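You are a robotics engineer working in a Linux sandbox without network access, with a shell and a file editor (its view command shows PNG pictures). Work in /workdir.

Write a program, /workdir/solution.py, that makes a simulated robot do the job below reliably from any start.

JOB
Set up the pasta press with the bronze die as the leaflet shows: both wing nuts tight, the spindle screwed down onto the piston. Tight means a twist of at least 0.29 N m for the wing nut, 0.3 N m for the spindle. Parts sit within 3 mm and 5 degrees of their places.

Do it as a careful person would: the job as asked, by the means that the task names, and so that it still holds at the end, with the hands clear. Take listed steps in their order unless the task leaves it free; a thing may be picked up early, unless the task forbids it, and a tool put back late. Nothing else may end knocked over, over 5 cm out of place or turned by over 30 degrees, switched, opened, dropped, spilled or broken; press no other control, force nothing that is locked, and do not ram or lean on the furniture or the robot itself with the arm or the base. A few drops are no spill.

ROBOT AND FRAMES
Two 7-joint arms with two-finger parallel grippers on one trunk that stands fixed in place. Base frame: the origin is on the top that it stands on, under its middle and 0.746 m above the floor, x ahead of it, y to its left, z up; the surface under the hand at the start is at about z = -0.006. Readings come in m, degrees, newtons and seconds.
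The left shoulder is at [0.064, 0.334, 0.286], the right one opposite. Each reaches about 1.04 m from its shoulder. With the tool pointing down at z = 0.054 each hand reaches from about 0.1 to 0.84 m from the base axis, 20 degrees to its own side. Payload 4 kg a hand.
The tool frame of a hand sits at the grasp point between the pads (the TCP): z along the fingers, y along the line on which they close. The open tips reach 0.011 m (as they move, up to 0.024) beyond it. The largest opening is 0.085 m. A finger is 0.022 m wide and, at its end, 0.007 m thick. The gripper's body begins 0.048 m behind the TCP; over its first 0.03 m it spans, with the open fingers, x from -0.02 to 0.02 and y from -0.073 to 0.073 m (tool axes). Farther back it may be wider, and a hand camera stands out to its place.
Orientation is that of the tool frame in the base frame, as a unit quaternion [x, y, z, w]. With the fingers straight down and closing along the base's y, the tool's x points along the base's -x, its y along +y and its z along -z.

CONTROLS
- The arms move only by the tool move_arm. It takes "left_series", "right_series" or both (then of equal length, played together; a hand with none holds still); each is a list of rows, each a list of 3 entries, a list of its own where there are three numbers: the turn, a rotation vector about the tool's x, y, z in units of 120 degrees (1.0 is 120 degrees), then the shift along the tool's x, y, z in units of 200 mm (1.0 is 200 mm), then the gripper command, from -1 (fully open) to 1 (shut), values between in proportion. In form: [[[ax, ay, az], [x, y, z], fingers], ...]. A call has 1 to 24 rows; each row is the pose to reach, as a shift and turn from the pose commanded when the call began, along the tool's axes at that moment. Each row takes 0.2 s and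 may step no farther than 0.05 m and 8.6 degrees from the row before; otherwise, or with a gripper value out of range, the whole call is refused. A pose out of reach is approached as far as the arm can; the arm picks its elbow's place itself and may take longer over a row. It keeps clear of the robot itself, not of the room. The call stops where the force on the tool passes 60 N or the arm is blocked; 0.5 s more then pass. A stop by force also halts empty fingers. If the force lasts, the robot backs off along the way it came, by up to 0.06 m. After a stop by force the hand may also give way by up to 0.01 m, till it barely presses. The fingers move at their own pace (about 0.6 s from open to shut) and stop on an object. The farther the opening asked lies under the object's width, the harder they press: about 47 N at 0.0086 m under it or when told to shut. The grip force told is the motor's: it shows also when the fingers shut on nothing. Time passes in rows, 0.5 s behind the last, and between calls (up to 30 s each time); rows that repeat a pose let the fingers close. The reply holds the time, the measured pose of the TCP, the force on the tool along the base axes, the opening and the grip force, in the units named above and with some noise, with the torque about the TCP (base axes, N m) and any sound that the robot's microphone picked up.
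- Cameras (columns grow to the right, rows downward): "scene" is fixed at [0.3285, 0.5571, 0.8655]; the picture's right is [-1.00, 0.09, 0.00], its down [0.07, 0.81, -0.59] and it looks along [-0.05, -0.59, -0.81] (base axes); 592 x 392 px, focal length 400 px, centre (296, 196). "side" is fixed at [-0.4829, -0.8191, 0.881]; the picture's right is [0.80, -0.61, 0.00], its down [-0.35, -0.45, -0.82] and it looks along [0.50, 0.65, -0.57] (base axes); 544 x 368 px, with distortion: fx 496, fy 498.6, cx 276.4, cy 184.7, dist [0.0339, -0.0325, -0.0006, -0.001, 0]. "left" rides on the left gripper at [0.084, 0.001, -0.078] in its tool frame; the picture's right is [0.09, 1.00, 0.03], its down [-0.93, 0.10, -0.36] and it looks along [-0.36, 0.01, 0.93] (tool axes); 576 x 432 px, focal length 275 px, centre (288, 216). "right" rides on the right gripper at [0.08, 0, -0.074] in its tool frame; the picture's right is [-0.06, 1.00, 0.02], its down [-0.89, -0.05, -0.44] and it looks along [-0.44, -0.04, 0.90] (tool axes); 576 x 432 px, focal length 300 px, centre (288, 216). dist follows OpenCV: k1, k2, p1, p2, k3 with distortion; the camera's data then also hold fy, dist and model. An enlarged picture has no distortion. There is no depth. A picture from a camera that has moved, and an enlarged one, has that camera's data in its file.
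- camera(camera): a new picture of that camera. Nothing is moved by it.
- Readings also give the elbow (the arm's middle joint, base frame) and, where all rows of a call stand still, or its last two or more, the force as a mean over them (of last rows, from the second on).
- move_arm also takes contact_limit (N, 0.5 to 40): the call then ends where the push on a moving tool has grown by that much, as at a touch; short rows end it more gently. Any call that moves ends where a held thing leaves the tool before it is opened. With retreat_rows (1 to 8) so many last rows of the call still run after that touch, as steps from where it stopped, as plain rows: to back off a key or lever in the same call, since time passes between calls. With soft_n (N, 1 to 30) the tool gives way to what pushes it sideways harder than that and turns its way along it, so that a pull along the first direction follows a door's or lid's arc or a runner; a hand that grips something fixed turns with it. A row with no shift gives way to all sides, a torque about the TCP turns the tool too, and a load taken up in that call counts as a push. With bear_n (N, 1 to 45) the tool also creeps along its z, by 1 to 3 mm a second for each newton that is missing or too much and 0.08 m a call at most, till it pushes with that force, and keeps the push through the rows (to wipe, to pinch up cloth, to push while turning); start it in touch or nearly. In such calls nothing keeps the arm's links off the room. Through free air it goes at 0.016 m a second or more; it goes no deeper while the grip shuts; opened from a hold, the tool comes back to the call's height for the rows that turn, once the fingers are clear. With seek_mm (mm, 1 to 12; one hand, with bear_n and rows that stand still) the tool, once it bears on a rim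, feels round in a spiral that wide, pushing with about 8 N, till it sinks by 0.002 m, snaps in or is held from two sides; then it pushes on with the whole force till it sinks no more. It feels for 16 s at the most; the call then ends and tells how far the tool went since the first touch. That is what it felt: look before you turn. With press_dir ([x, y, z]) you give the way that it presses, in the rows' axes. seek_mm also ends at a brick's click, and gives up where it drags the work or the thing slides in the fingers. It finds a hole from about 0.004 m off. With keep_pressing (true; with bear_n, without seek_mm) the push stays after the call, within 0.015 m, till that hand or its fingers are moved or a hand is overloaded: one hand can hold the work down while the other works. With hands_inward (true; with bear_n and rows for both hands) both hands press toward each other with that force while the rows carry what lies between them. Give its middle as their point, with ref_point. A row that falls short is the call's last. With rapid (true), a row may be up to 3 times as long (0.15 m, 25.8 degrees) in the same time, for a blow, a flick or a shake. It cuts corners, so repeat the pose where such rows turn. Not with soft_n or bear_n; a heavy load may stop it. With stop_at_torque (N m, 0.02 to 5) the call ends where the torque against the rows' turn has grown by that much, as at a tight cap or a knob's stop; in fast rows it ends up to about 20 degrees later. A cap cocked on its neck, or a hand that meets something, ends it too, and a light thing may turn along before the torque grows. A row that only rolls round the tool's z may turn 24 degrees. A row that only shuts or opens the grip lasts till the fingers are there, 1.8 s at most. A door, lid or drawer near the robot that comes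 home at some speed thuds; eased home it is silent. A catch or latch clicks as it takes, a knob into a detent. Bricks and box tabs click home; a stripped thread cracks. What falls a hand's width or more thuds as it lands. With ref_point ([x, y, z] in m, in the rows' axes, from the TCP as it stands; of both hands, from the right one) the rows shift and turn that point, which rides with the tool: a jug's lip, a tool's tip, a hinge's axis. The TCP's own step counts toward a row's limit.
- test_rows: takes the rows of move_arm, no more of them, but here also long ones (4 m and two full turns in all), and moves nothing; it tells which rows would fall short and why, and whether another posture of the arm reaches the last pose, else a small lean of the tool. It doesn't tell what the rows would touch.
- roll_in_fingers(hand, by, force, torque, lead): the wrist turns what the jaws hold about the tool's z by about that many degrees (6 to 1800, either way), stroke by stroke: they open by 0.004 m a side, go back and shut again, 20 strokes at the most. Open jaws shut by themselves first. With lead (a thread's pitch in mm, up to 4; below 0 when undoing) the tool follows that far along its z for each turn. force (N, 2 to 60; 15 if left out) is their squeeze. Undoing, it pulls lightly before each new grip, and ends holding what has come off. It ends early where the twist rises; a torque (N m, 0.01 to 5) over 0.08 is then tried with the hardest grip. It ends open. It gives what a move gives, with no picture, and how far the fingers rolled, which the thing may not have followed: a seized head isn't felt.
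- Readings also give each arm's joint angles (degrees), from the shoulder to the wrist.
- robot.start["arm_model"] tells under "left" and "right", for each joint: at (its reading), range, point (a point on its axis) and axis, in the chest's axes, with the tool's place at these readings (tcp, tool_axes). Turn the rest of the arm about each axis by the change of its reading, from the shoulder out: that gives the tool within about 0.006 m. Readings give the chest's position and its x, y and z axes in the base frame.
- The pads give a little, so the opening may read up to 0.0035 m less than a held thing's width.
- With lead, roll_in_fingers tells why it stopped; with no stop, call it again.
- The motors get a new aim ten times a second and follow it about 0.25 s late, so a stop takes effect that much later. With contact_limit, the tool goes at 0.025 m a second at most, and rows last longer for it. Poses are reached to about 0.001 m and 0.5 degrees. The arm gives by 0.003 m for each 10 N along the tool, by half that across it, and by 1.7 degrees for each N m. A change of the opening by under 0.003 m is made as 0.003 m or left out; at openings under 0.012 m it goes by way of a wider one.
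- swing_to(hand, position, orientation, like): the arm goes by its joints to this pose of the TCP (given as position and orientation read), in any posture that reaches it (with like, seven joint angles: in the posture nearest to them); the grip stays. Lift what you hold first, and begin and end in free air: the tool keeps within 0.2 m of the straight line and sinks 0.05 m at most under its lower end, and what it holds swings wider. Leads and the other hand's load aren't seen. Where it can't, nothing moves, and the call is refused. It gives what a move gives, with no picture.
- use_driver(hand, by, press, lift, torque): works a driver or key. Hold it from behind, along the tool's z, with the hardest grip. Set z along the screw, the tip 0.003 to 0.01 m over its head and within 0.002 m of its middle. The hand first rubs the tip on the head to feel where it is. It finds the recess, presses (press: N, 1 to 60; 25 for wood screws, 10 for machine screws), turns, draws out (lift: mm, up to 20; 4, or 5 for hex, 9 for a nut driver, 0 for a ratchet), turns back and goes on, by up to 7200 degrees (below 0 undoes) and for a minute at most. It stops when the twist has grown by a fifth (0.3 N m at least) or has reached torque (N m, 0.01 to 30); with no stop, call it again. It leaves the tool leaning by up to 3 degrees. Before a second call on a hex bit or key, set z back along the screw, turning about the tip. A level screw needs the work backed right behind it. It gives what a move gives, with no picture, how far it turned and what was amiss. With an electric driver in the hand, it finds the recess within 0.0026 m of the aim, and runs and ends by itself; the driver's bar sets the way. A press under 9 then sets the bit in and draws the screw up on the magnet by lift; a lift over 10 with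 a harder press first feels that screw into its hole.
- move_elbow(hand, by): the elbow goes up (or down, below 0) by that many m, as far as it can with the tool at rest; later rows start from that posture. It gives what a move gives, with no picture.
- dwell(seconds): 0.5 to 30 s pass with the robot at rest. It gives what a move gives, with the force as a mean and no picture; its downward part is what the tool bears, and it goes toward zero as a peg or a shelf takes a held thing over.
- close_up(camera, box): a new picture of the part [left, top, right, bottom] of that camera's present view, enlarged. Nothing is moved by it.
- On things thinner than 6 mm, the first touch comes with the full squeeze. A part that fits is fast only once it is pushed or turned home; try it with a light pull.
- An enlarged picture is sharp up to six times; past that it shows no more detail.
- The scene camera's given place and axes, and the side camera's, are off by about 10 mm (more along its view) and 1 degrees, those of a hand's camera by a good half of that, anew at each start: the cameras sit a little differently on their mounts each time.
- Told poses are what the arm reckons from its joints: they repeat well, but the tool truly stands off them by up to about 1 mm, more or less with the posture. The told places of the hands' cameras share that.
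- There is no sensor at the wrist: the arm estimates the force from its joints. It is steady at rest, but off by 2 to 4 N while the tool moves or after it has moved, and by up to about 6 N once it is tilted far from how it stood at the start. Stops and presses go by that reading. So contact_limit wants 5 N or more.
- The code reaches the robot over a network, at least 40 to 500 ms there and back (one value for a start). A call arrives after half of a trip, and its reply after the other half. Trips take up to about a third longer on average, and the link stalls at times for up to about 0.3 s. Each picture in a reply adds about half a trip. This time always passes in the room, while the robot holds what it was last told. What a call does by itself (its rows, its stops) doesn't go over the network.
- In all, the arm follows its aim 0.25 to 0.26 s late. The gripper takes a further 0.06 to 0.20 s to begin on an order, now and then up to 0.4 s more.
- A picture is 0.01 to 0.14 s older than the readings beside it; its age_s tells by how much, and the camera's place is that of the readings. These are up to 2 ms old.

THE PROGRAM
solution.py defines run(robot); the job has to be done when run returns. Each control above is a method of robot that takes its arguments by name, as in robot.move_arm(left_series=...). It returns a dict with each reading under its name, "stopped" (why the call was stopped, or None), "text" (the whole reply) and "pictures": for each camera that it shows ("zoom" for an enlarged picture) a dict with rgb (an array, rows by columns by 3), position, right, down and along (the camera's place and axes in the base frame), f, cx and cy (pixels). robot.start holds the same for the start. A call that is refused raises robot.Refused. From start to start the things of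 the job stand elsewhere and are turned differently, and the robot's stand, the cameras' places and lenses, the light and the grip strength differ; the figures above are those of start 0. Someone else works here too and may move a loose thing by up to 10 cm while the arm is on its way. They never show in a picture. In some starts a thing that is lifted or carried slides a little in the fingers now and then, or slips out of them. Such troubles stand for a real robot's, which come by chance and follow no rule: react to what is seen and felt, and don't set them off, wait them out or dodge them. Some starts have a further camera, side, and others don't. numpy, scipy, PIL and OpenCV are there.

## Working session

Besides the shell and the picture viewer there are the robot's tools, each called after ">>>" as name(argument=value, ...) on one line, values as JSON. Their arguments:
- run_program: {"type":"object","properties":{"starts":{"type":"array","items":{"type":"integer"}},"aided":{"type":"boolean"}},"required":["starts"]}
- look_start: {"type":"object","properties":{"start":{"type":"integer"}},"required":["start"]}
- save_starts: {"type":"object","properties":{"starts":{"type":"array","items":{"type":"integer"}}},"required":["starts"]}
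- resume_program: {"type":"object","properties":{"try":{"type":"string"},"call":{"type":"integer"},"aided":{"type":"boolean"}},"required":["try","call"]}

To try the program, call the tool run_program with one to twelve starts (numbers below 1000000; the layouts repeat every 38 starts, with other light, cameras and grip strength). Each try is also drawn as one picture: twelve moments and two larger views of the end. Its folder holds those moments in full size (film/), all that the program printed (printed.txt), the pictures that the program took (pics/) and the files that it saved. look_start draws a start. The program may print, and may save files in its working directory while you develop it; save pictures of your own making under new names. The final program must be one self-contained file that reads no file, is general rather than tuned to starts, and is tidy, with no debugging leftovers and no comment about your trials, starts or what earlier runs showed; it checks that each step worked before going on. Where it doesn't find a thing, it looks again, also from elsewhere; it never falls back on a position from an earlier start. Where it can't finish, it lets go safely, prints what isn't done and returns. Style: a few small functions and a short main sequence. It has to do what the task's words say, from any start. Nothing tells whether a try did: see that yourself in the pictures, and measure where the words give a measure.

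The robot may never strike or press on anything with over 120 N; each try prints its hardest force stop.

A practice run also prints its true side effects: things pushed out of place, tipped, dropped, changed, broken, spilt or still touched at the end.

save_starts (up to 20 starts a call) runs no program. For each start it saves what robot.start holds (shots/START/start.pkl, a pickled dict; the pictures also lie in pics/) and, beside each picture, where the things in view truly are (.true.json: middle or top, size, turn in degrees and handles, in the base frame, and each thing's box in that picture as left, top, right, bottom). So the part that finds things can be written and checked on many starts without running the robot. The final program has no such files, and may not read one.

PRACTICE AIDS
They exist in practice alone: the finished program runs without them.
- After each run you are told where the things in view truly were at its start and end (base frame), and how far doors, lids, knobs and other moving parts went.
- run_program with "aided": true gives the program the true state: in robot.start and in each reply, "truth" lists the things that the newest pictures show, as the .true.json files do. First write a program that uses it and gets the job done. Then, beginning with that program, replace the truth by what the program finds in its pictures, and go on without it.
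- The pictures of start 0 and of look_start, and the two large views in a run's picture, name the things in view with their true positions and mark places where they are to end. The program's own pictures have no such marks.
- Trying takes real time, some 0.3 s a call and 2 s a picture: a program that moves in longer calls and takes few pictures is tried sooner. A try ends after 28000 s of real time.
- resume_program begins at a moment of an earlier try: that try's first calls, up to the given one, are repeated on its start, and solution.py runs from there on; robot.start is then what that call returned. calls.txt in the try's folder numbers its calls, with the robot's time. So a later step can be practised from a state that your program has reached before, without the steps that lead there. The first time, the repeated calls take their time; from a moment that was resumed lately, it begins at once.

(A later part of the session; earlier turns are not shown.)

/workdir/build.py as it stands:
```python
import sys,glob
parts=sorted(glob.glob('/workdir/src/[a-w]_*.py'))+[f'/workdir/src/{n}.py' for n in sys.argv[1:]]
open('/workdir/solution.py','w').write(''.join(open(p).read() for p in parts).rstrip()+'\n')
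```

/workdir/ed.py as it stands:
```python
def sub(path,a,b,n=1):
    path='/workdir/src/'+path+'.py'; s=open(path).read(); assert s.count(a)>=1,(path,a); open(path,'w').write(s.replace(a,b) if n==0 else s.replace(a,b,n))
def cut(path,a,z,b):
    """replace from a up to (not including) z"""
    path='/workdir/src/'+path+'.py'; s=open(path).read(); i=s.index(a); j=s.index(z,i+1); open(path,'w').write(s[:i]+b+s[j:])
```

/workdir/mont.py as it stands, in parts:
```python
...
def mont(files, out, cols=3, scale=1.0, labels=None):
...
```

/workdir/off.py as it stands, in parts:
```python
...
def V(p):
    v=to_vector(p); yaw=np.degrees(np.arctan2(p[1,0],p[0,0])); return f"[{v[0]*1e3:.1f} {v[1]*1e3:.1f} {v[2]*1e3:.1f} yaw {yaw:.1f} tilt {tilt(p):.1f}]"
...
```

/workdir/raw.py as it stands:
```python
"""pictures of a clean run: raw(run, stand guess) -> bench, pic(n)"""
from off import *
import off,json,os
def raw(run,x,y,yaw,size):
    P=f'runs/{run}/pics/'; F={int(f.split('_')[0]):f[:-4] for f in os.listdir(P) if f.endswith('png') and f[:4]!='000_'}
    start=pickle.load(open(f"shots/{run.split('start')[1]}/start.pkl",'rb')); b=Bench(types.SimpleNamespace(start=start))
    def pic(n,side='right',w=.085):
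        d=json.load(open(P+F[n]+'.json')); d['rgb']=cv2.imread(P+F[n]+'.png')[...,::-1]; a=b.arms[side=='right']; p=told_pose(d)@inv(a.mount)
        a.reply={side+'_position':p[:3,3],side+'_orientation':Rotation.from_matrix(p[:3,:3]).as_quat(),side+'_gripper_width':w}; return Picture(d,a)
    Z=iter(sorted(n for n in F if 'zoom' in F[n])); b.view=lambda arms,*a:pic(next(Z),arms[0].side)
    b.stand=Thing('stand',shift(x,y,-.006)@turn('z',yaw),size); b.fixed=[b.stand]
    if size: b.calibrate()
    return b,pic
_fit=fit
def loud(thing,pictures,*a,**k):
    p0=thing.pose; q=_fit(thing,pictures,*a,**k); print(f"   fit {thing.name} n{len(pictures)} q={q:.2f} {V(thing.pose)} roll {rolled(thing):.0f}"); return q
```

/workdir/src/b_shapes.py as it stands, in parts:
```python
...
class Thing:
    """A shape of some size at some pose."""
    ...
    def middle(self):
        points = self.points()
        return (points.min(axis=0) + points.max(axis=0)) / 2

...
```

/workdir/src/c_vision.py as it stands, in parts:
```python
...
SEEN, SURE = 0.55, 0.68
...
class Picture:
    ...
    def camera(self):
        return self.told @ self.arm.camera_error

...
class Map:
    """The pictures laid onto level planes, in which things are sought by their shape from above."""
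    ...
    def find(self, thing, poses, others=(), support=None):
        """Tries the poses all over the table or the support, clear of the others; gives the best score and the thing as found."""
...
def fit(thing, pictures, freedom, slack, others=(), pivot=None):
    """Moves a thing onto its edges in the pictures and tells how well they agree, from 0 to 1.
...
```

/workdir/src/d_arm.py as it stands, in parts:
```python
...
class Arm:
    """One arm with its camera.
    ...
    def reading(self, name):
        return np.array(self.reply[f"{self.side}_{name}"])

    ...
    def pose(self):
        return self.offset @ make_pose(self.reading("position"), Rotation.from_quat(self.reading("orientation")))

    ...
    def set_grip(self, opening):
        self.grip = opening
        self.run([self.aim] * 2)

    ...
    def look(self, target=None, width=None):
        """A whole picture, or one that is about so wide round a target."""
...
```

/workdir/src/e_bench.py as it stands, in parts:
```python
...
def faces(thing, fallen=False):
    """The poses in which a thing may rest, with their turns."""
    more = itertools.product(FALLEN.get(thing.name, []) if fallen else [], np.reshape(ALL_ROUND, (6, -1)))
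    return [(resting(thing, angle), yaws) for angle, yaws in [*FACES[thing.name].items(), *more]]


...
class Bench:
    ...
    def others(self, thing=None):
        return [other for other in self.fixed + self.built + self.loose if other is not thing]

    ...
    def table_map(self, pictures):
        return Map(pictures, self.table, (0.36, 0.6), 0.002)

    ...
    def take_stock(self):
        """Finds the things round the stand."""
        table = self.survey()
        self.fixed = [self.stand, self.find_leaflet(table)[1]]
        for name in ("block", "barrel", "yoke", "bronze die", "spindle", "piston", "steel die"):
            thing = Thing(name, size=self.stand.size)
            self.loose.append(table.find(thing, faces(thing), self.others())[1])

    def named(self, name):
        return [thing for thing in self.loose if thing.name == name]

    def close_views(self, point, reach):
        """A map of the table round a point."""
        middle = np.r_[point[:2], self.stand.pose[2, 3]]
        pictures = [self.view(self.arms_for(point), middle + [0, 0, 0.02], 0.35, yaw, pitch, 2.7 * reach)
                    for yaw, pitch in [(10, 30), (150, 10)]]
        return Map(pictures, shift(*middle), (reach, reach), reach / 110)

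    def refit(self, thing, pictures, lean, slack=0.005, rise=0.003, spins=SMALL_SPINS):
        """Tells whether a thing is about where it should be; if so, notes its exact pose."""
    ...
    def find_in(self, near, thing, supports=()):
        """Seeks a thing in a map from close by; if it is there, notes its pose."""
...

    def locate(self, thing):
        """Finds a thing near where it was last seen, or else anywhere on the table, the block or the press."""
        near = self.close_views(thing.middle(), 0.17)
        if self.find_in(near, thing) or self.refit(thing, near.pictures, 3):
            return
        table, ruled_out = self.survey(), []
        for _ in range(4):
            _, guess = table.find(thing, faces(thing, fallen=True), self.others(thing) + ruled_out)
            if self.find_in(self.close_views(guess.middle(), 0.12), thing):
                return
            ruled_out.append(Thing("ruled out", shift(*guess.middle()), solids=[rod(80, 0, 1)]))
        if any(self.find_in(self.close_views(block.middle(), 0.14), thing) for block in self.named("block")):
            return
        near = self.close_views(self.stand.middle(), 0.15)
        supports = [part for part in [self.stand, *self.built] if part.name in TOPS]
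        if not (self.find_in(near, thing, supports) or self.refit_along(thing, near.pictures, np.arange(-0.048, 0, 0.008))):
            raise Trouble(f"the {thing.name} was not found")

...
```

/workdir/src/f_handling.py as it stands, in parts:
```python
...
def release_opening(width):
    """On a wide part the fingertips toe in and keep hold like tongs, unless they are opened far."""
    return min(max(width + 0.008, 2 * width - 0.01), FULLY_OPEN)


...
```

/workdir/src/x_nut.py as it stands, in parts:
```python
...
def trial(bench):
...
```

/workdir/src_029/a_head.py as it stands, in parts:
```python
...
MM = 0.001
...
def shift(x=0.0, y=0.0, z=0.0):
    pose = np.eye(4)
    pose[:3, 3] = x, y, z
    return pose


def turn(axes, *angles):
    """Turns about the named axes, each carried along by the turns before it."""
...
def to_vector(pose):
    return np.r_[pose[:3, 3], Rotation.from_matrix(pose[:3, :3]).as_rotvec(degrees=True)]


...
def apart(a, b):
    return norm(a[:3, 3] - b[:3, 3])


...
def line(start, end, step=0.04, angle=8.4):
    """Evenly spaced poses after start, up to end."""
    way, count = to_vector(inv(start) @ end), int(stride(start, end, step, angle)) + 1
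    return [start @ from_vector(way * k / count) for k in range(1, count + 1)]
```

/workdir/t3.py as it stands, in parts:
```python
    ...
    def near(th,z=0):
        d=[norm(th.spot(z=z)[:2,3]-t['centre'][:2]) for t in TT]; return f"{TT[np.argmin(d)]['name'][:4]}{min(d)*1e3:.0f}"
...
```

View /workdir/runs/078_start193/film.png

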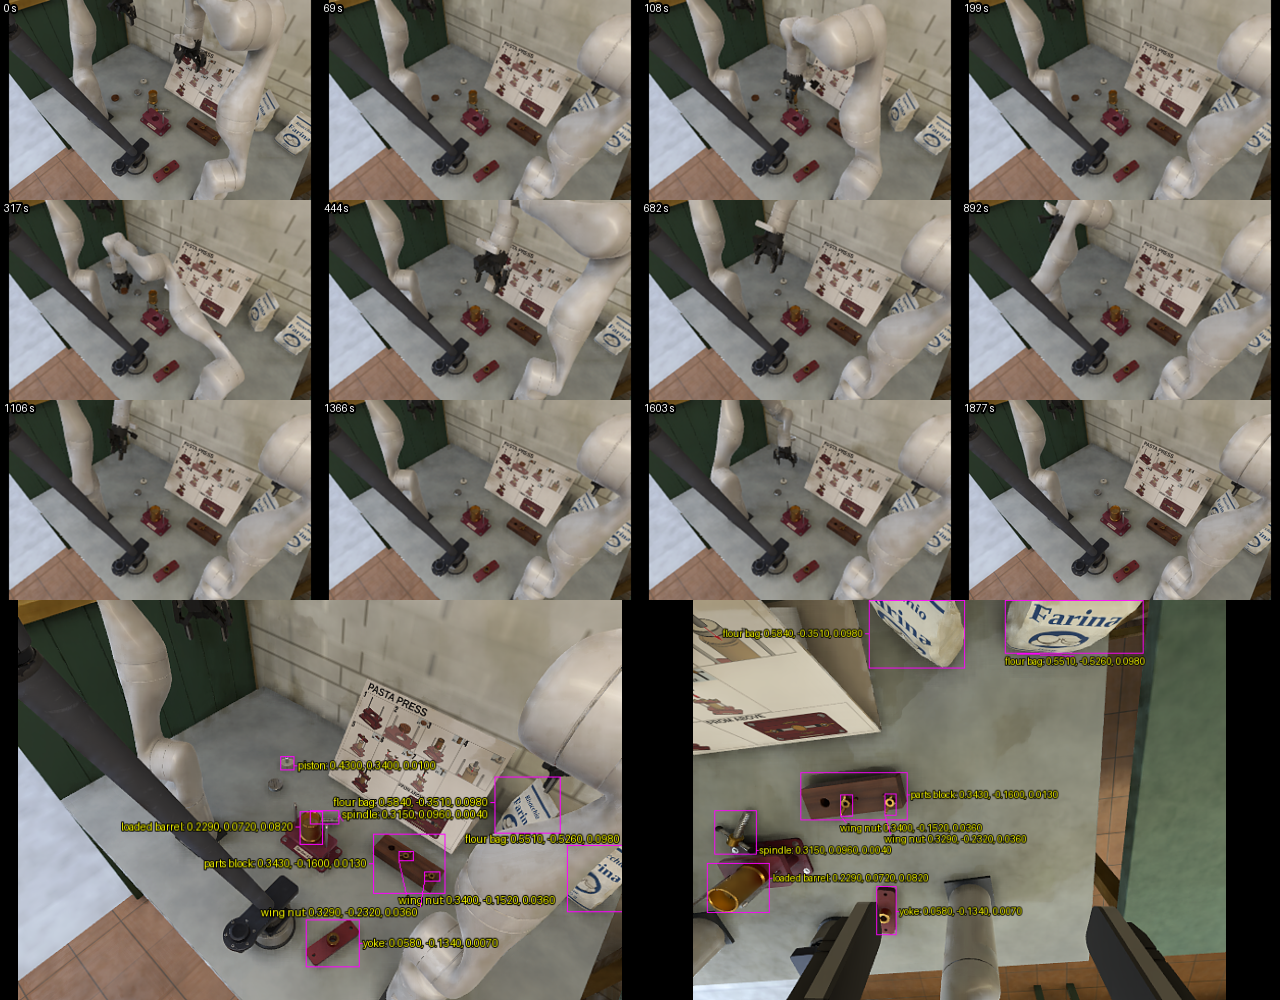

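View /workdir/runs/078_start195/film.png

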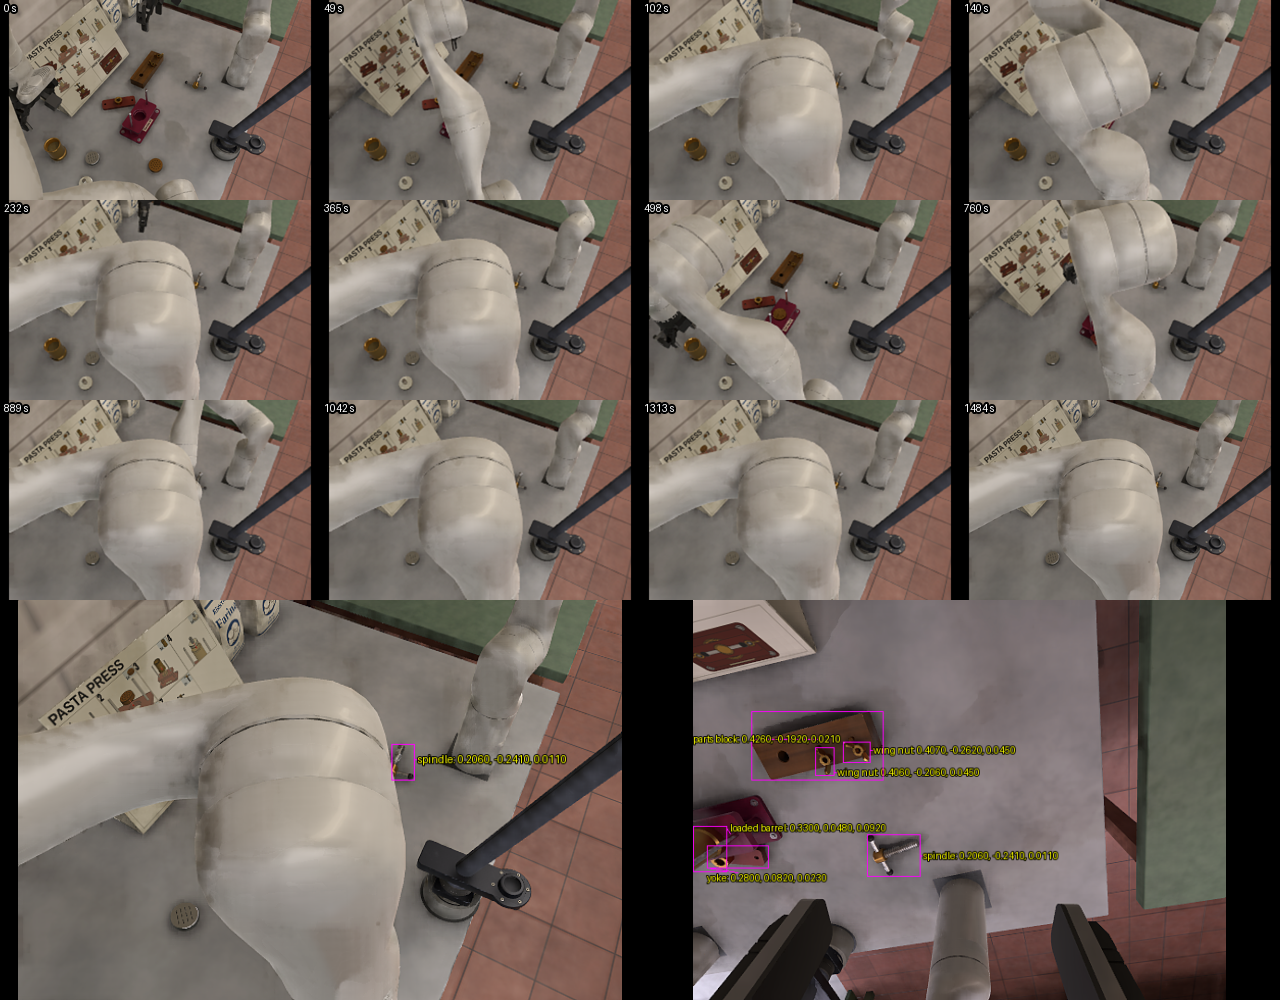

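>>> save_starts(starts=[193,195])

```text
shots/193: start.pkl, pics/000_scene.true.json, pics/000_right.true.json, pics/000_left.true.json, pics/000_side.true.json
shots/195: start.pkl, pics/000_scene.true.json, pics/000_right.true.json, pics/000_left.true.json, pics/000_side.true.json
```

```bash
cd /workdir && for r in 193 195; do echo == $r; ls runs/078_start$r/pics | grep png | sort -n | sed 's/.png//; s/_zoom/z/; s/_left/L/; s/_right/R/' | head -150 | tr '\n' ' '; echo; done; cat mont.py | head -14
```

```text
== 193
000L 000R 000_scene 000_side 002L 004R 014z 018z 025z 030z 034z 039z 043z 048z 058z 062z 067z 072z 076z 081z 085z 090z 097R 102R 106R 111R 121L 125L 129L 135L 145z 150z 151z 169z 174z 188z 194z 205z 209z 213z 223z 225z 226R 237z 242z 254z 256z 260z 264z 266z 267L 275z 281z 289z 298z 302z 303z 312R 318R 322R 326R 337L 341L 345L 350L 356z 360z 361z 367z 373z 374z 383z 390z 391z 397z 408z 409z 418z 422z 423z 432z 436z 437z 441z 445z 446z 455R 459R 463R 467R 477L 483L 488L 493L 498z 502z 503z 510z 516z 517z 529z 533z 534z 540z 544z 545z 549z 553z 554z 563z 568z 569z 573z 577z 578z 588R 592R 596R 600R 608L 613L 617L 622L 628z 632z 633z 637z 644z 645z 656z 660z 661z 667z 676z 677z 686z 690z 691z 692z 701z 705z 706z 710z 714z 715z 724R 728R 732R 736R 744L 
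== 195
000L 000R 000_scene 000_side 002L 004R 014z 018z 023z 029z 033z 038z 043z 047z 058z 062z 067z 072z 076z 081z 085z 090z 097R 102R 106R 111R 121L 125L 129L 134L 147z 151z 152z 154z 155z 156z 157z 159z 160z 161z 162z 164z 165z 166z 167z 168z 176z 179z 183z 196z 201z 202z 210R 215R 219R 223R 232L 236L 240L 244L 249z 253z 254z 263z 267z 268z 272z 276z 277z 286z 293z 303z 308z 309z 317z 321z 328z 330z 334z 337z 339z 340L 349z 354z 362z 364z 368z 376z 380z 385z 390z 397z 399z 404z 407z 409z 410L 418z 424z 431z 433z 437z 440z 442z 443L 456z 461z 472z 474z 478z 481z 483z 484R 495z 500z 510z 514z 515z 516z 517z 518z 519z 520z 521z 522z 523z 524z 526z 527z 535R 539R 543R 547R 556L 560L 564L 568L 572z 576z 577z 578z 594z 599z 613z 617z 618z 619z 620z 636z 638z 
import sys, numpy as np, cv2
def mont(files, out, cols=3, scale=1.0, labels=None):
    ims=[cv2.imread(f) if isinstance(f,str) else f for f in files]
    ims=[cv2.resize(i,None,fx=scale,fy=scale,interpolation=cv2.INTER_AREA if scale<1 else cv2.INTER_CUBIC) for i in ims]
    h=max(i.shape[0] for i in ims); w=max(i.shape[1] for i in ims)
    rows=(len(ims)+cols-1)//cols
    M=np.zeros((rows*h,cols*w,3),np.uint8)
    for k,i in enumerate(ims):
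        M[k//cols*h:k//cols*h+i.shape[0],k%cols*w:k%cols*w+i.shape[1]]=i
        l=labels[k] if labels else (files[k][-30:] if isinstance(files[k],str) else '')
        cv2.putText(M,str(l),(k%cols*w+3,k//cols*h+13),0,0.45,(0,255,255),1)
    cv2.imwrite(out,M)
if __name__=='__main__':
    mont(sys.argv[4:],sys.argv[1],int(sys.argv[2]),float(sys.argv[3]))
```

```bash
cd /workdir && cat > pm.sh <<'E'
#!/bin/bash
# pm.sh RUN OUT COLS SCALE n n n : montage of a run's pictures by number
r=$1; o=$2; c=$3; s=$4; shift 4; f=""; for n in "$@"; do f="$f $(ls /workdir/runs/$r/pics/$(printf %03d $n)_*.png | head -1)"; done; python3 /workdir/mont.py /workdir/v/$o.png $c $s $f
E
chmod +x pm.sh; ./pm.sh 078_start193 p193 3 0.75 121 125 129 135 289 298 302 303 356; ./pm.sh 078_start195 p195 3 0.75 472 474 478 481 483 484 495 500 510
```

```text
(no output)
```

View /workdir/v/p193.png

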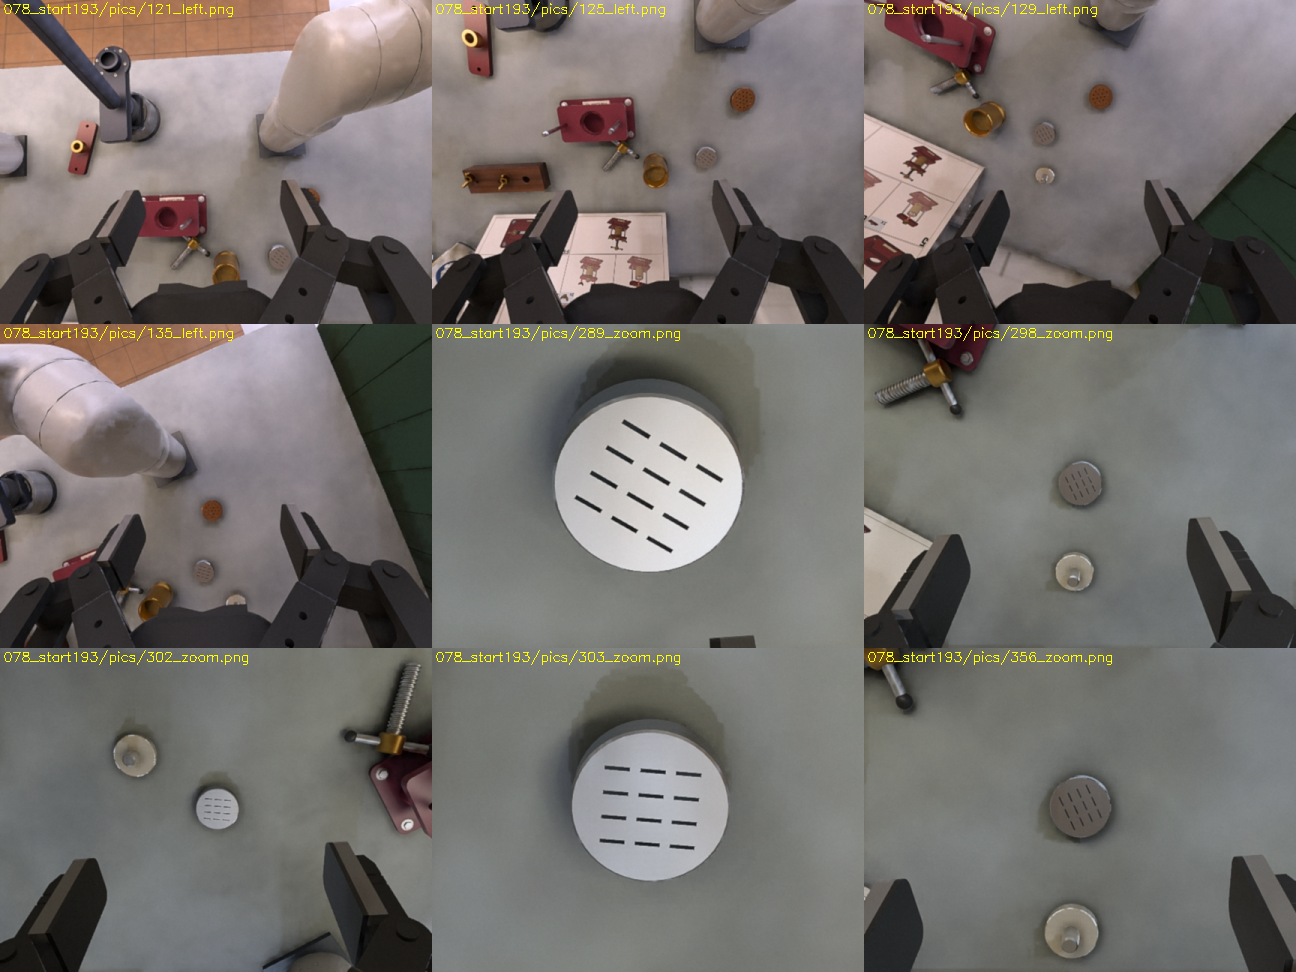

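View /workdir/v/p195.png

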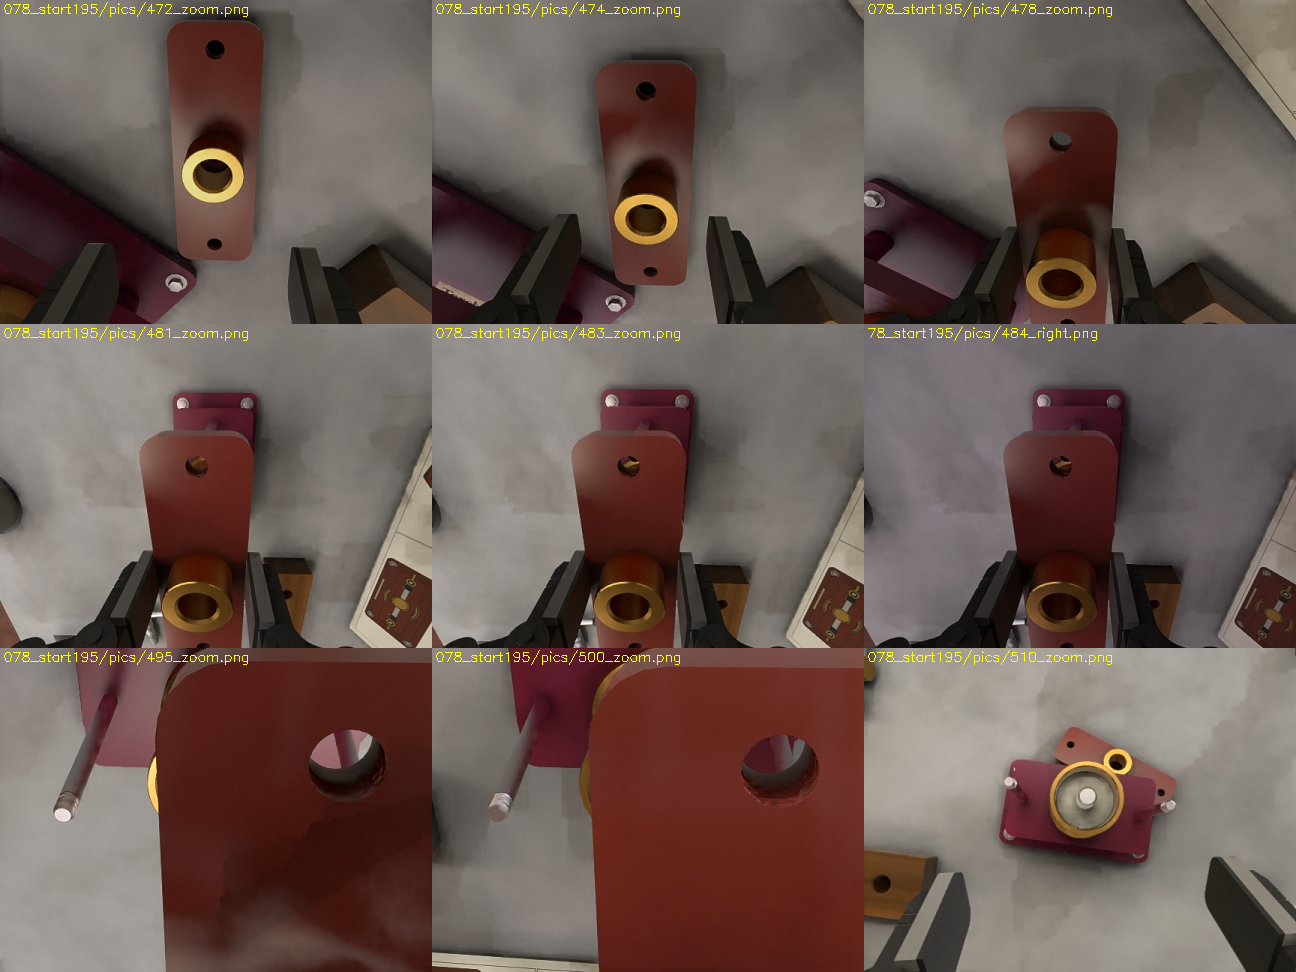

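```bash
cd /workdir && export OMP_NUM_THREADS=1 && cat > t_193.py <<'E'
from raw import *
b,pic=raw('078_start193',.229,.072,86,.95); print(V(b.stand.pose),b.stand.size)
P=[pic(n,'right') for n in (97,102,106,111)]+[pic(n,'left') for n in (121,125,129,135)]
M=b.table_map(P); b.survey=lambda:M
b.take_stock()
for t in b.loose: print(t.name,V(t.pose))
rest=[t for t in b.others() if t.name not in('piston','steel die')]
for name in ('piston','steel die'):
    o=list(rest)
    for k in range(3):
        t=Thing(name,size=b.stand.size); s,f=M.find(t,faces(t),o); print(name,round(float(s),3),V(f.pose)); o.append(f)
E
python3 t_193.py; grep -n "camera" runs/078_start195/calls.txt | sed -n '17,24p'
```

```text
[228.9 72.9 -6.7 yaw 87.6 tilt 0.0] 0.9382811479929859
block [343.4 -160.0 -6.7 yaw 89.6 tilt 0.0]
barrel [343.7 186.3 -6.7 yaw -2.4 tilt 0.0]
yoke [56.2 -134.2 -6.7 yaw 165.6 tilt 0.0]
bronze die [213.4 377.8 -6.7 yaw -2.4 tilt 0.0]
spindle [344.4 64.9 0.8 yaw -134.4 tilt 86.0]
piston [334.4 302.7 -6.7 yaw -2.4 tilt 0.0]
steel die [428.1 340.9 -6.7 yaw -2.4 tilt 0.0]
piston 0.363 [334.4 302.7 -6.7 yaw -2.4 tilt 0.0]
piston 0.31 [430.1 340.8 -6.7 yaw -2.4 tilt 0.0]
piston 0.217 [109.7 -294.5 -6.7 yaw -2.4 tilt 0.0]
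steel die 0.521 [334.4 302.7 -6.7 yaw -2.4 tilt 0.0]
steel die 0.457 [428.1 340.9 -6.7 yaw -2.4 tilt 0.0]
steel die 0.281 [67.1 -306.8 -6.7 yaw -2.4 tilt 0.0]
208:208 339.4 s camera
212:212 342.5 s camera
302:302 468.3 s camera
368:368 565.0 s camera
400:400 611.8 s camera
439:439 675.6 s camera
487:487 785.9 s camera
491:491 788.6 s camera
```

```bash
cd /workdir && export OMP_NUM_THREADS=1 && python3 - <<'E'
from ed import *
sub('e_bench','''    def locate(self, thing):
''','''    def find_swapped(self, near, thing):
        """From afar the steel die may pass for a part. If it is what lies in the part's place, the two change places."""
        die, = self.named("steel die")
        if fit(die.at(thing.pose), near.pictures, [0.004, 0.004], 0.005, self.others(thing)) < SEEN:
            return False
        thing.pose, die.pose = die.pose, thing.pose
        return self.find_in(self.close_views(thing.middle(), 0.12), thing)

    def locate(self, thing):
''')
sub('e_bench','''or self.refit(thing, near.pictures, 3):
            return
''','''or self.refit(thing, near.pictures, 3) or self.find_swapped(near, thing):
            return
''')
E
cat >> t_193.py <<'E'
print('--- swap test')
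piston,=b.named('piston'); die,=b.named('steel die'); b.loose=[t for t in b.loose if t.name not in('barrel','bronze die')]
for ns,reach in (((298,302),.17),((356,360),.12)):
    Q=[pic(n,'left') for n in ns]
    for t in (piston,die):
        for at in (piston,die): print(ns,t.name,'on','real die' if at is piston else 'real piston',round(fit(t.at(at.pose),Q,[.004,.004],.005),2))
Q=[pic(n,'left') for n in (298,302)]
b.close_views=lambda p,r:Map(Q,shift(*p[:2],b.stand.pose[2,3]),(r,r),r/110)
Arm.sight=lambda self,t:pic(303,'left')
b.locate(piston); print('piston',V(piston.pose),'die',V(die.pose))
E
python3 t_193.py | sed -n '/swap/,$p'; sed -n '425,462p' runs/078_start195/calls.txt | awk '{printf "%s:%s:%s ",$1,$2,$4}'; echo; cat src/x_res.py; cat res.sh
```

```text
--- swap test
(298, 302) piston on real die 0.45
(298, 302) piston on real piston 0.75
(298, 302) steel die on real die 0.86
(298, 302) steel die on real piston 0.84
(356, 360) piston on real die 0.45
(356, 360) piston on real piston 0.79
(356, 360) steel die on real die 0.89
(356, 360) steel die on real piston 0.85
piston [428.8 340.5 -5.9 yaw 0.0 tilt 0.0] die [334.4 302.7 -6.7 yaw -2.4 tilt 0.0]
425:653.5:move_arm 426:658.2:move_arm 427:658.4:close_up 428:660.6:move_arm 429:660.8:close_up 430:663.9:move_arm 431:665.3:move_arm 432:667.1:move_arm 433:667.2:close_up 434:668.7:test_rows 435:672.2:move_arm 436:672.3:close_up 437:674.4:move_arm 438:674.5:close_up 439:675.6:camera 440:677.0:move_arm 441:682.2:move_arm 442:683.7:move_arm 443:685.2:move_arm 444:685.4:test_rows 445:685.6:test_rows 446:686.7:move_arm 447:687.9:move_arm 448:691.4:move_arm 449:691.5:close_up 450:691.8:test_rows 451:692.1:test_rows 452:697.6:move_arm 453:698.6:move_arm 454:698.8:close_up 455:707.9:test_rows 456:713.4:move_arm 457:714.9:move_arm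 458:715.8:swing_to 459:716.0:test_rows 460:716.3:test_rows 461:721.9:move_arm 462:723.6:move_arm 
def run(robot):
    bench=restore(robot); steps=STEPS[FROM:TO]
    while steps and attempt(robot, bench, *steps[0][1:]): steps.pop(0)
    attempt(robot, bench, stand_clear)
    print([s[0] for s in steps])
#!/bin/bash
# res.sh RUN CALL FROM [TO]: build for resume_program at step FROM
cd /workdir; python3 state.py $1 $2 && echo "FROM,TO=$3,${4:-99}" >> src/x_state.py && python3 build.py x_state x_res dev
```

```bash
cd /workdir && cat > src/x_rel.py <<'E'
def run(robot):
    np.set_printoptions(suppress=True, precision=1)
    r0 = robot.camera(camera="right")
    st = dict(robot.start); st["pictures"] = r0["pictures"]
    arm = Arm(type("R", (), dict(start=st)), "right"); arm.robot = robot
    def say(w):
        print(w, arm.pose[:3, 3] * 1e3, "F", arm.reading("wrist_force"), "T", list(arm.reply["right_torque"]), "w%.1f" % (arm.opening * 1e3),
              "g", arm.reading("grasp_force"), (arm.reply.get("stopped") or "")[:70], arm.reply.get("sound", ""))
    say("start")
    arm.set_grip(release_opening(arm.opening)); say("open"); arm.look()
    for k in range(4):
        arm.run(line(arm.pose, arm.pose @ shift(z=-0.011), 0.012)); say("up"); arm.look()
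E
python3 build.py x_rel
```

```text
(no output)
```

>>> resume_program(try="078_start195", call=441)

```text
start 195: the program ran to its end; ended at 690 s after 11 calls; force stops 0; side effects: press yoke is still touched; picture: runs/080_start195/film.png
truly, at the start (base frame, m): bronze die middle [0.196, 0.18, 0.007], turned -25.0 degrees; loaded barrel middle [0.53, 0.296, 0.037], turned -63.0 degrees; piston middle [0.377, 0.342, 0.018], turned -166.0 degrees; yoke middle [0.449, 0.013, 0.015], turned 38.0 degrees; wing nut middle [0.406, -0.206, 0.045], turned 176.0 degrees; wing nut middle [0.407, -0.262, 0.045], turned -146.0 degrees; spindle middle [0.206, -0.241, 0.011], turned -175.0 degrees; steel ribbon die middle [0.408, 0.258, 0.007], turned -43.0 degrees; parts block middle [0.426, -0.192, 0.021], turned -91.0 degrees; leaflet middle [0.655, -0.052, 0.125], turned -94.0 degrees
truly, at the end (base frame, m): bronze die middle [0.33, 0.049, 0.057], turned 20.0 degrees; loaded barrel middle [0.33, 0.048, 0.092], turned -48.0 degrees; piston middle [0.33, 0.048, 0.124], turned 149.0 degrees; yoke middle [0.347, 0.05, 0.193], turned 89.0 degrees; wing nut middle [0.406, -0.206, 0.045], turned 176.0 degrees; wing nut middle [0.407, -0.262, 0.045], turned -146.0 degrees; spindle middle [0.206, -0.241, 0.011], turned -175.0 degrees; steel ribbon die middle [0.408, 0.258, 0.007], turned -43.0 degrees; parts block middle [0.426, -0.192, 0.021], turned -91.0 degrees; leaflet middle [0.655, -0.052, 0.125], turned -94.0 degrees
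start [329.6  49.  156.5] F [-0.4  1.3  0. ] T [-0.22, -0.18, 0.16] w43.3 g 76.1 stopped in row 23 (right hand): the force on the tool changed by as mu 
open [317.   49.4 151. ] F [-19.3  -0.3  -7.1] T [-0.19, 0.15, -0.42] w75.2 g 0.1  
up [328.2  49.6 166.8] F [1.5 0.3 1.6] T [-0.18, 0.04, 0.31] w76.9 g 0.9  
up [328.9  50.2 176.6] F [ 0.5  2.  -3. ] T [-0.46, 0.05, 0.16] w76.4 g 0.2  
up [329.7  50.3 187.3] F [ 0.6  1.2 -2.7] T [-0.36, 0.02, 0.05] w76.4 g 0.0  
up [330.4  50.5 197.9] F [-1.1  2.1 -2.4] T [-0.36, -0.31, 0.12] w76.4 g 0.0
```

```bash
cd /workdir; python3 mont.py v/p80.png 3 0.8 $(ls runs/080_start195/pics/*right.png | sort -V | tail -6); ls runs/080_start195/pics/*.png | wc -l; grep -h " w[0-9]" runs/056*/printed.txt runs/057*/printed.txt | cut -c1-170 | head -30
```

```text
6
```

View /workdir/v/p80.png

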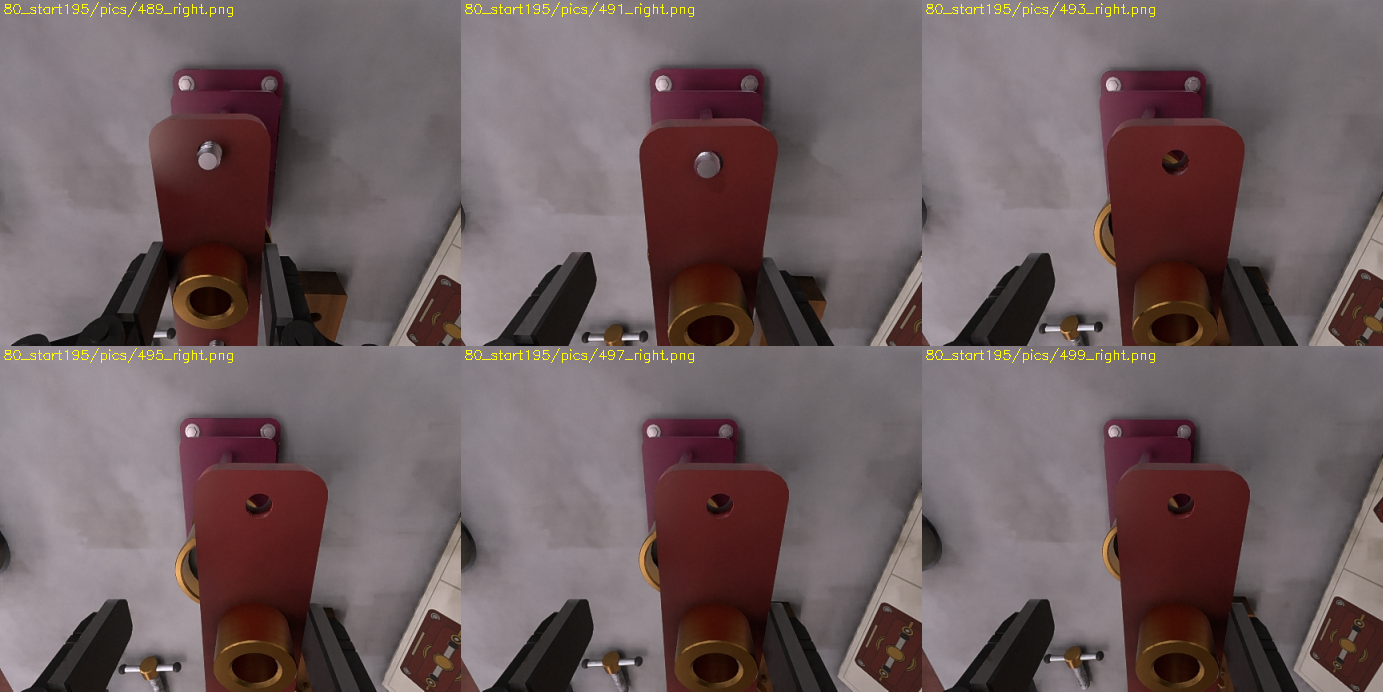

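```bash
cd /workdir && grep -h "c28[0-2] \|c27[89] " runs/053_start42/printed.txt | grep -v SHORT | cut -c1-170; grep -h "c21[6-9] \|c220 " runs/043_start45/printed.txt | grep -v SHORT | cut -c1-170; for d in runs/056* runs/057*; do echo $d; head -12 $d/printed.txt | cut -c1-150; done
echo "grip force at yoke/barrel release over dev runs:"; python3 - <<'E'
import glob,re,numpy as np
G={'yoke':[],'barrel':[]}
for f in glob.glob('/workdir/runs/0[3-7]*/printed.txt'):
    g=None
    for l in open(f):
        m=re.search(r' w[\d.]+ g([\d.]+)',l)
        if m: g=float(m[1])
        for k in G:
            if l.startswith('< let_go '+k) and g: G[k].append(g)
for k,v in G.items(): print(k,len(v),np.percentile(v,[0,10,25,50,75,90,100]))
E
```

```text
   c280 t378 l {'contact_limit': 8} [281.2 99.0 155.5 yaw -93.1 tilt 179.6] F[0.1, -0.1, -2.3] T[-0.11, -0.04, 0.2] w44.4 g80.8 stopped in row 24 (left hand): the force o
> let_go c280 t378 r420 
   c219 t282 r {'contact_limit': 8} [279.7 51.2 120.4 yaw 54.7 tilt 179.4] F[0.6, 2.0, -1.7] T[-0.24, 0.13, 0.02] w51.8 g37.4 stopped in row 14 (right hand): the force on
> let_go c219 t282 r361 
runs/056_start42
379.6 [0.2811, 0.0989, 0.1546] 0.0528 0.0 [0.5, 0.3, -2.7] [-0.23, -0.06, 0.19] None None [([0.281, 0.099, 0.147], 0, 87.0)]
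time: 379.6
left_position: [0.2811, 0.0989, 0.1546]
left_orientation: [-0.688, 0.726, -0.003, 0.002]
left_wrist_force: [0.5, 0.3, -2.7]
left_mean force: [0.41, 0.21, -2.38]
left_torque: [-0.23, -0.06, 0.19]
left_gripper_width: 0.0528
left_grasp_force: 0.0
left_joint angles: [35.4, 14.9, -13.0, 122.3, 5.3, 42.9, 41.2]
left_elbow: [0.1501, 0.272, 0.6929]
right_position: [0.3804, -0.361, 0.3795]
runs/057_start42
sink 2.6
[0.2811, 0.0989, 0.1554] 0.0444 [0.9, 0.8, -0.5] None None [(0.145, 0)]
[0.2812, 0.0991, 0.1532] 0.0532 [1.2, 0.2, -1.2] None None [(0.145, 0)]
[0.2809, 0.0992, 0.1598] 0.0528 [0.9, -1.1, -3.3] None None [(0.152, 0)]
sink 1.3
[0.2809, 0.099, 0.1555] 0.0444 [0.7, -0.1, 0.3] None None [(0.145, 0)]
[0.2807, 0.0989, 0.1531] 0.0528 [0.9, -1.0, -2.9] None None [(0.145, 0)]
[0.2808, 0.0993, 0.1611] 0.0528 [0.5, -1.4, -3.5] None None [(0.153, 0)]
sink 0
[0.2812, 0.0994, 0.1564] 0.0444 [-0.4, -1.7, 1.3] None None [(0.145, 0)]
[0.281, 0.0994, 0.1542] 0.0528 [-0.6, -1.8, -4.0] None None [(0.145, 1)]
[0.281, 0.0995, 0.1629] 0.0528 [-0.2, -2.0, -4.2] None None [(0.154, 0)]
grip force at yoke/barrel release over dev runs:
yoke 94 [27.9   34.16  43.85  57.65  71.375 80.2   95.   ]
barrel 118 [24.7  30.95 39.9  54.1  64.   72.19 94.8 ]
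```

```bash
cd /workdir && cat > src/x_rel.py <<'E'
def run(robot):
    np.set_printoptions(suppress=True, precision=1)
    side = "right" if robot.start["right_grasp_force"] > 5 else "left"
    r0 = robot.camera(camera=side)
    st = dict(robot.start); st["pictures"] = r0["pictures"]
    arm = Arm(type("R", (), dict(start=st)), side); arm.robot = robot
    home, w = arm.pose, arm.opening
    def say(what):
        print(what, to_vector(inv(home) @ arm.pose)[:3] * 1e3, "F", home[:3, :3].T @ arm.reading("wrist_force"), "w%.1f" % (arm.opening * 1e3),
              "g", arm.reading("grasp_force"), (arm.reply.get("stopped") or "")[:70], end=" | ")
    def plain(): pass
    def steps():
        for d in (-3, 1, 5, 9, 13): arm.set_grip(w + d * MM)
        say("stepped")
    def slide():
        arm.set_grip(w + .008); say("+8")
        arm.run([home @ shift(x * MM) for x in (3, 6, 6)]); say("slid"); arm.run([home @ shift(x * MM) for x in (3, 0, 0)])
    def twist():
        arm.set_grip(w + .008)
        arm.run([home @ turn("z", x) for x in (4, 8, 8)]); say("twisted"); arm.run([home @ turn("z", x) for x in (0, -8, -8, 0, 0)])
    for depth, m in [(0, steps), (10, plain), (10, slide), (10, plain), (10, twist), (10, plain), (4, plain), (10, plain)]:
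        print(depth, m.__name__, end=": ")
        if depth:
            arm.grip = w + .002; arm.run([home] * 4); arm.set_grip(w - depth * MM); arm.run([home] * 6); say("held")
        m()
        arm.set_grip(release_opening(w)); say("OPEN"); print()
    arm.grip = w + .002; arm.run([home] * 4)
E
python3 build.py x_rel
```

```text
(no output)
```

>>> resume_program(try="078_start195", call=441)

```text
start 195: the program ran to its end; ended at 749 s after 42 calls; force stops 0; side effects: the hand isn't clear of press yoke; picture: runs/081_start195/film.png
truly, at the start (base frame, m): bronze die middle [0.196, 0.18, 0.007], turned -25.0 degrees; loaded barrel middle [0.53, 0.296, 0.037], turned -63.0 degrees; piston middle [0.377, 0.342, 0.018], turned -166.0 degrees; yoke middle [0.449, 0.013, 0.015], turned 38.0 degrees; wing nut middle [0.406, -0.206, 0.045], turned 176.0 degrees; wing nut middle [0.407, -0.262, 0.045], turned -146.0 degrees; spindle middle [0.206, -0.241, 0.011], turned -175.0 degrees; steel ribbon die middle [0.408, 0.258, 0.007], turned -43.0 degrees; parts block middle [0.426, -0.192, 0.021], turned -91.0 degrees; leaflet middle [0.655, -0.052, 0.125], turned -94.0 degrees
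truly, at the end (base frame, m): loaded barrel middle [0.33, 0.049, 0.092], turned -48.0 degrees; piston middle [0.33, 0.048, 0.124], turned 149.0 degrees; yoke middle [0.33, 0.049, 0.144], turned 89.0 degrees; wing nut middle [0.406, -0.206, 0.045], turned 176.0 degrees; wing nut middle [0.407, -0.262, 0.045], turned -146.0 degrees; spindle middle [0.206, -0.241, 0.011], turned -175.0 degrees; steel ribbon die middle [0.408, 0.258, 0.007], turned -43.0 degrees; parts block middle [0.426, -0.192, 0.021], turned -91.0 degrees; leaflet middle [0.655, -0.052, 0.125], turned -94.0 degrees
0 steps: stepped [ 0.2 -6.4  2.3] F [ 0.7 -3.9  0.6] w56.5 g 0.0  | OPEN [  0.1 -13.7   6. ] F [  0.9 -10.7   5.1] w76.0 g 0.1  | 
10 plain: held [ 0.2 -0.2 -3.2] F [ -1.  -19.2   4.6] w44.1 g 68.3  | OPEN [ 0.7 -0.6 -4.4] F [ 3.3 -0.7 -0.6] w77.7 g 0.5  | 
10 slide: held [ 0.2  0.8 -5.9] F [ -3.4 -20.9 -24.7] w43.3 g 79.2  | +8 [ 0.2 -2.1 -3.6] F [ 0.6 -6.1  2. ] w50.8 g 0.1  | slid [1.6 5.5 6.7] F [-11.  -17.1 -11.3] w52.5 g 9.6  | OPEN [1.7 3.9 6.2] F [ 0.8 -1.7 -0.2] w77.3 g 0.0  | 
10 plain: held [ 2.   0.5 -1.3] F [ 3.4 -4.6 -0.2] w43.3 g 72.8  | OPEN [ 2.1  0.5 -1.2] F [ 0.5 -0.8 -0.2] w76.4 g 0.1  | 
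10 twist: held [-0.5  0.6 -1.6] F [ 2.3 -2.7 -3.2] w43.3 g 72.6  | twisted [-0.7  1.6  1. ] F [ 0.9 -0.4 -0.7] w51.7 g 0.1  | OPEN [-0.5  0.6  1.1] F [-0.1 -1.5  0. ] w76.4 g 0.1  | 
10 plain: held [-0.9  0.   0.1] F [-0.2 -1.6 -0.5] w43.3 g 72.5  | OPEN [-0.4  0.3  0.2] F [ 0.1 -1.  -0.4] w76.4 g 0.1  | 
4 plain: held [-0.5  0.2  0.1] F [ 0.2 -0.5 -0.9] w43.3 g 32.3  | OPEN [-0.5  0.2  0.2] F [-0.1 -1.  -0.6] w76.9 g 0.0  | 
10 plain: held [-0.5  0.2  0.1] F [ 0.3 -0.6 -0.6] w43.3 g 71.5  | OPEN [-0.5  0.2  0.1] F [ 0.2 -0.8 -0.6] w76.4 g 0.1  |
```

```bash
cd /workdir && python3 - <<'E'
s=open('src/x_rel.py').read()
s=s[:s.index("    def plain")]+'''    def trial():
        arm.set_grip(release_opening(w)); say("OPEN")
        if apart(arm.pose, home) > .004:
            for k in range(4):
                print(); arm.run(line(arm.aim, arm.aim @ shift(.004), .002) + [arm.aim @ shift(.004)]); say("slide")
                if abs(to_vector(inv(home) @ arm.pose)[1]) < .002: break
        print()
    trial()
    for x, z in [(0, 0), (0.6, 0), (0, 1.2), (0, -1.2), (0.6, 1.2), (0, 0)]:
        arm.grip = w + .008; arm.run([home @ shift(.003)] * 2); arm.run([home @ shift(x * MM, 0, z * MM)] * 4)
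        arm.set_grip(w - .01); arm.run([arm.aim] * 8); say("held"); trial()
'''
open('src/x_rel.py','w').write(s)
E
python3 build.py x_rel
```

```text
(no output)
```

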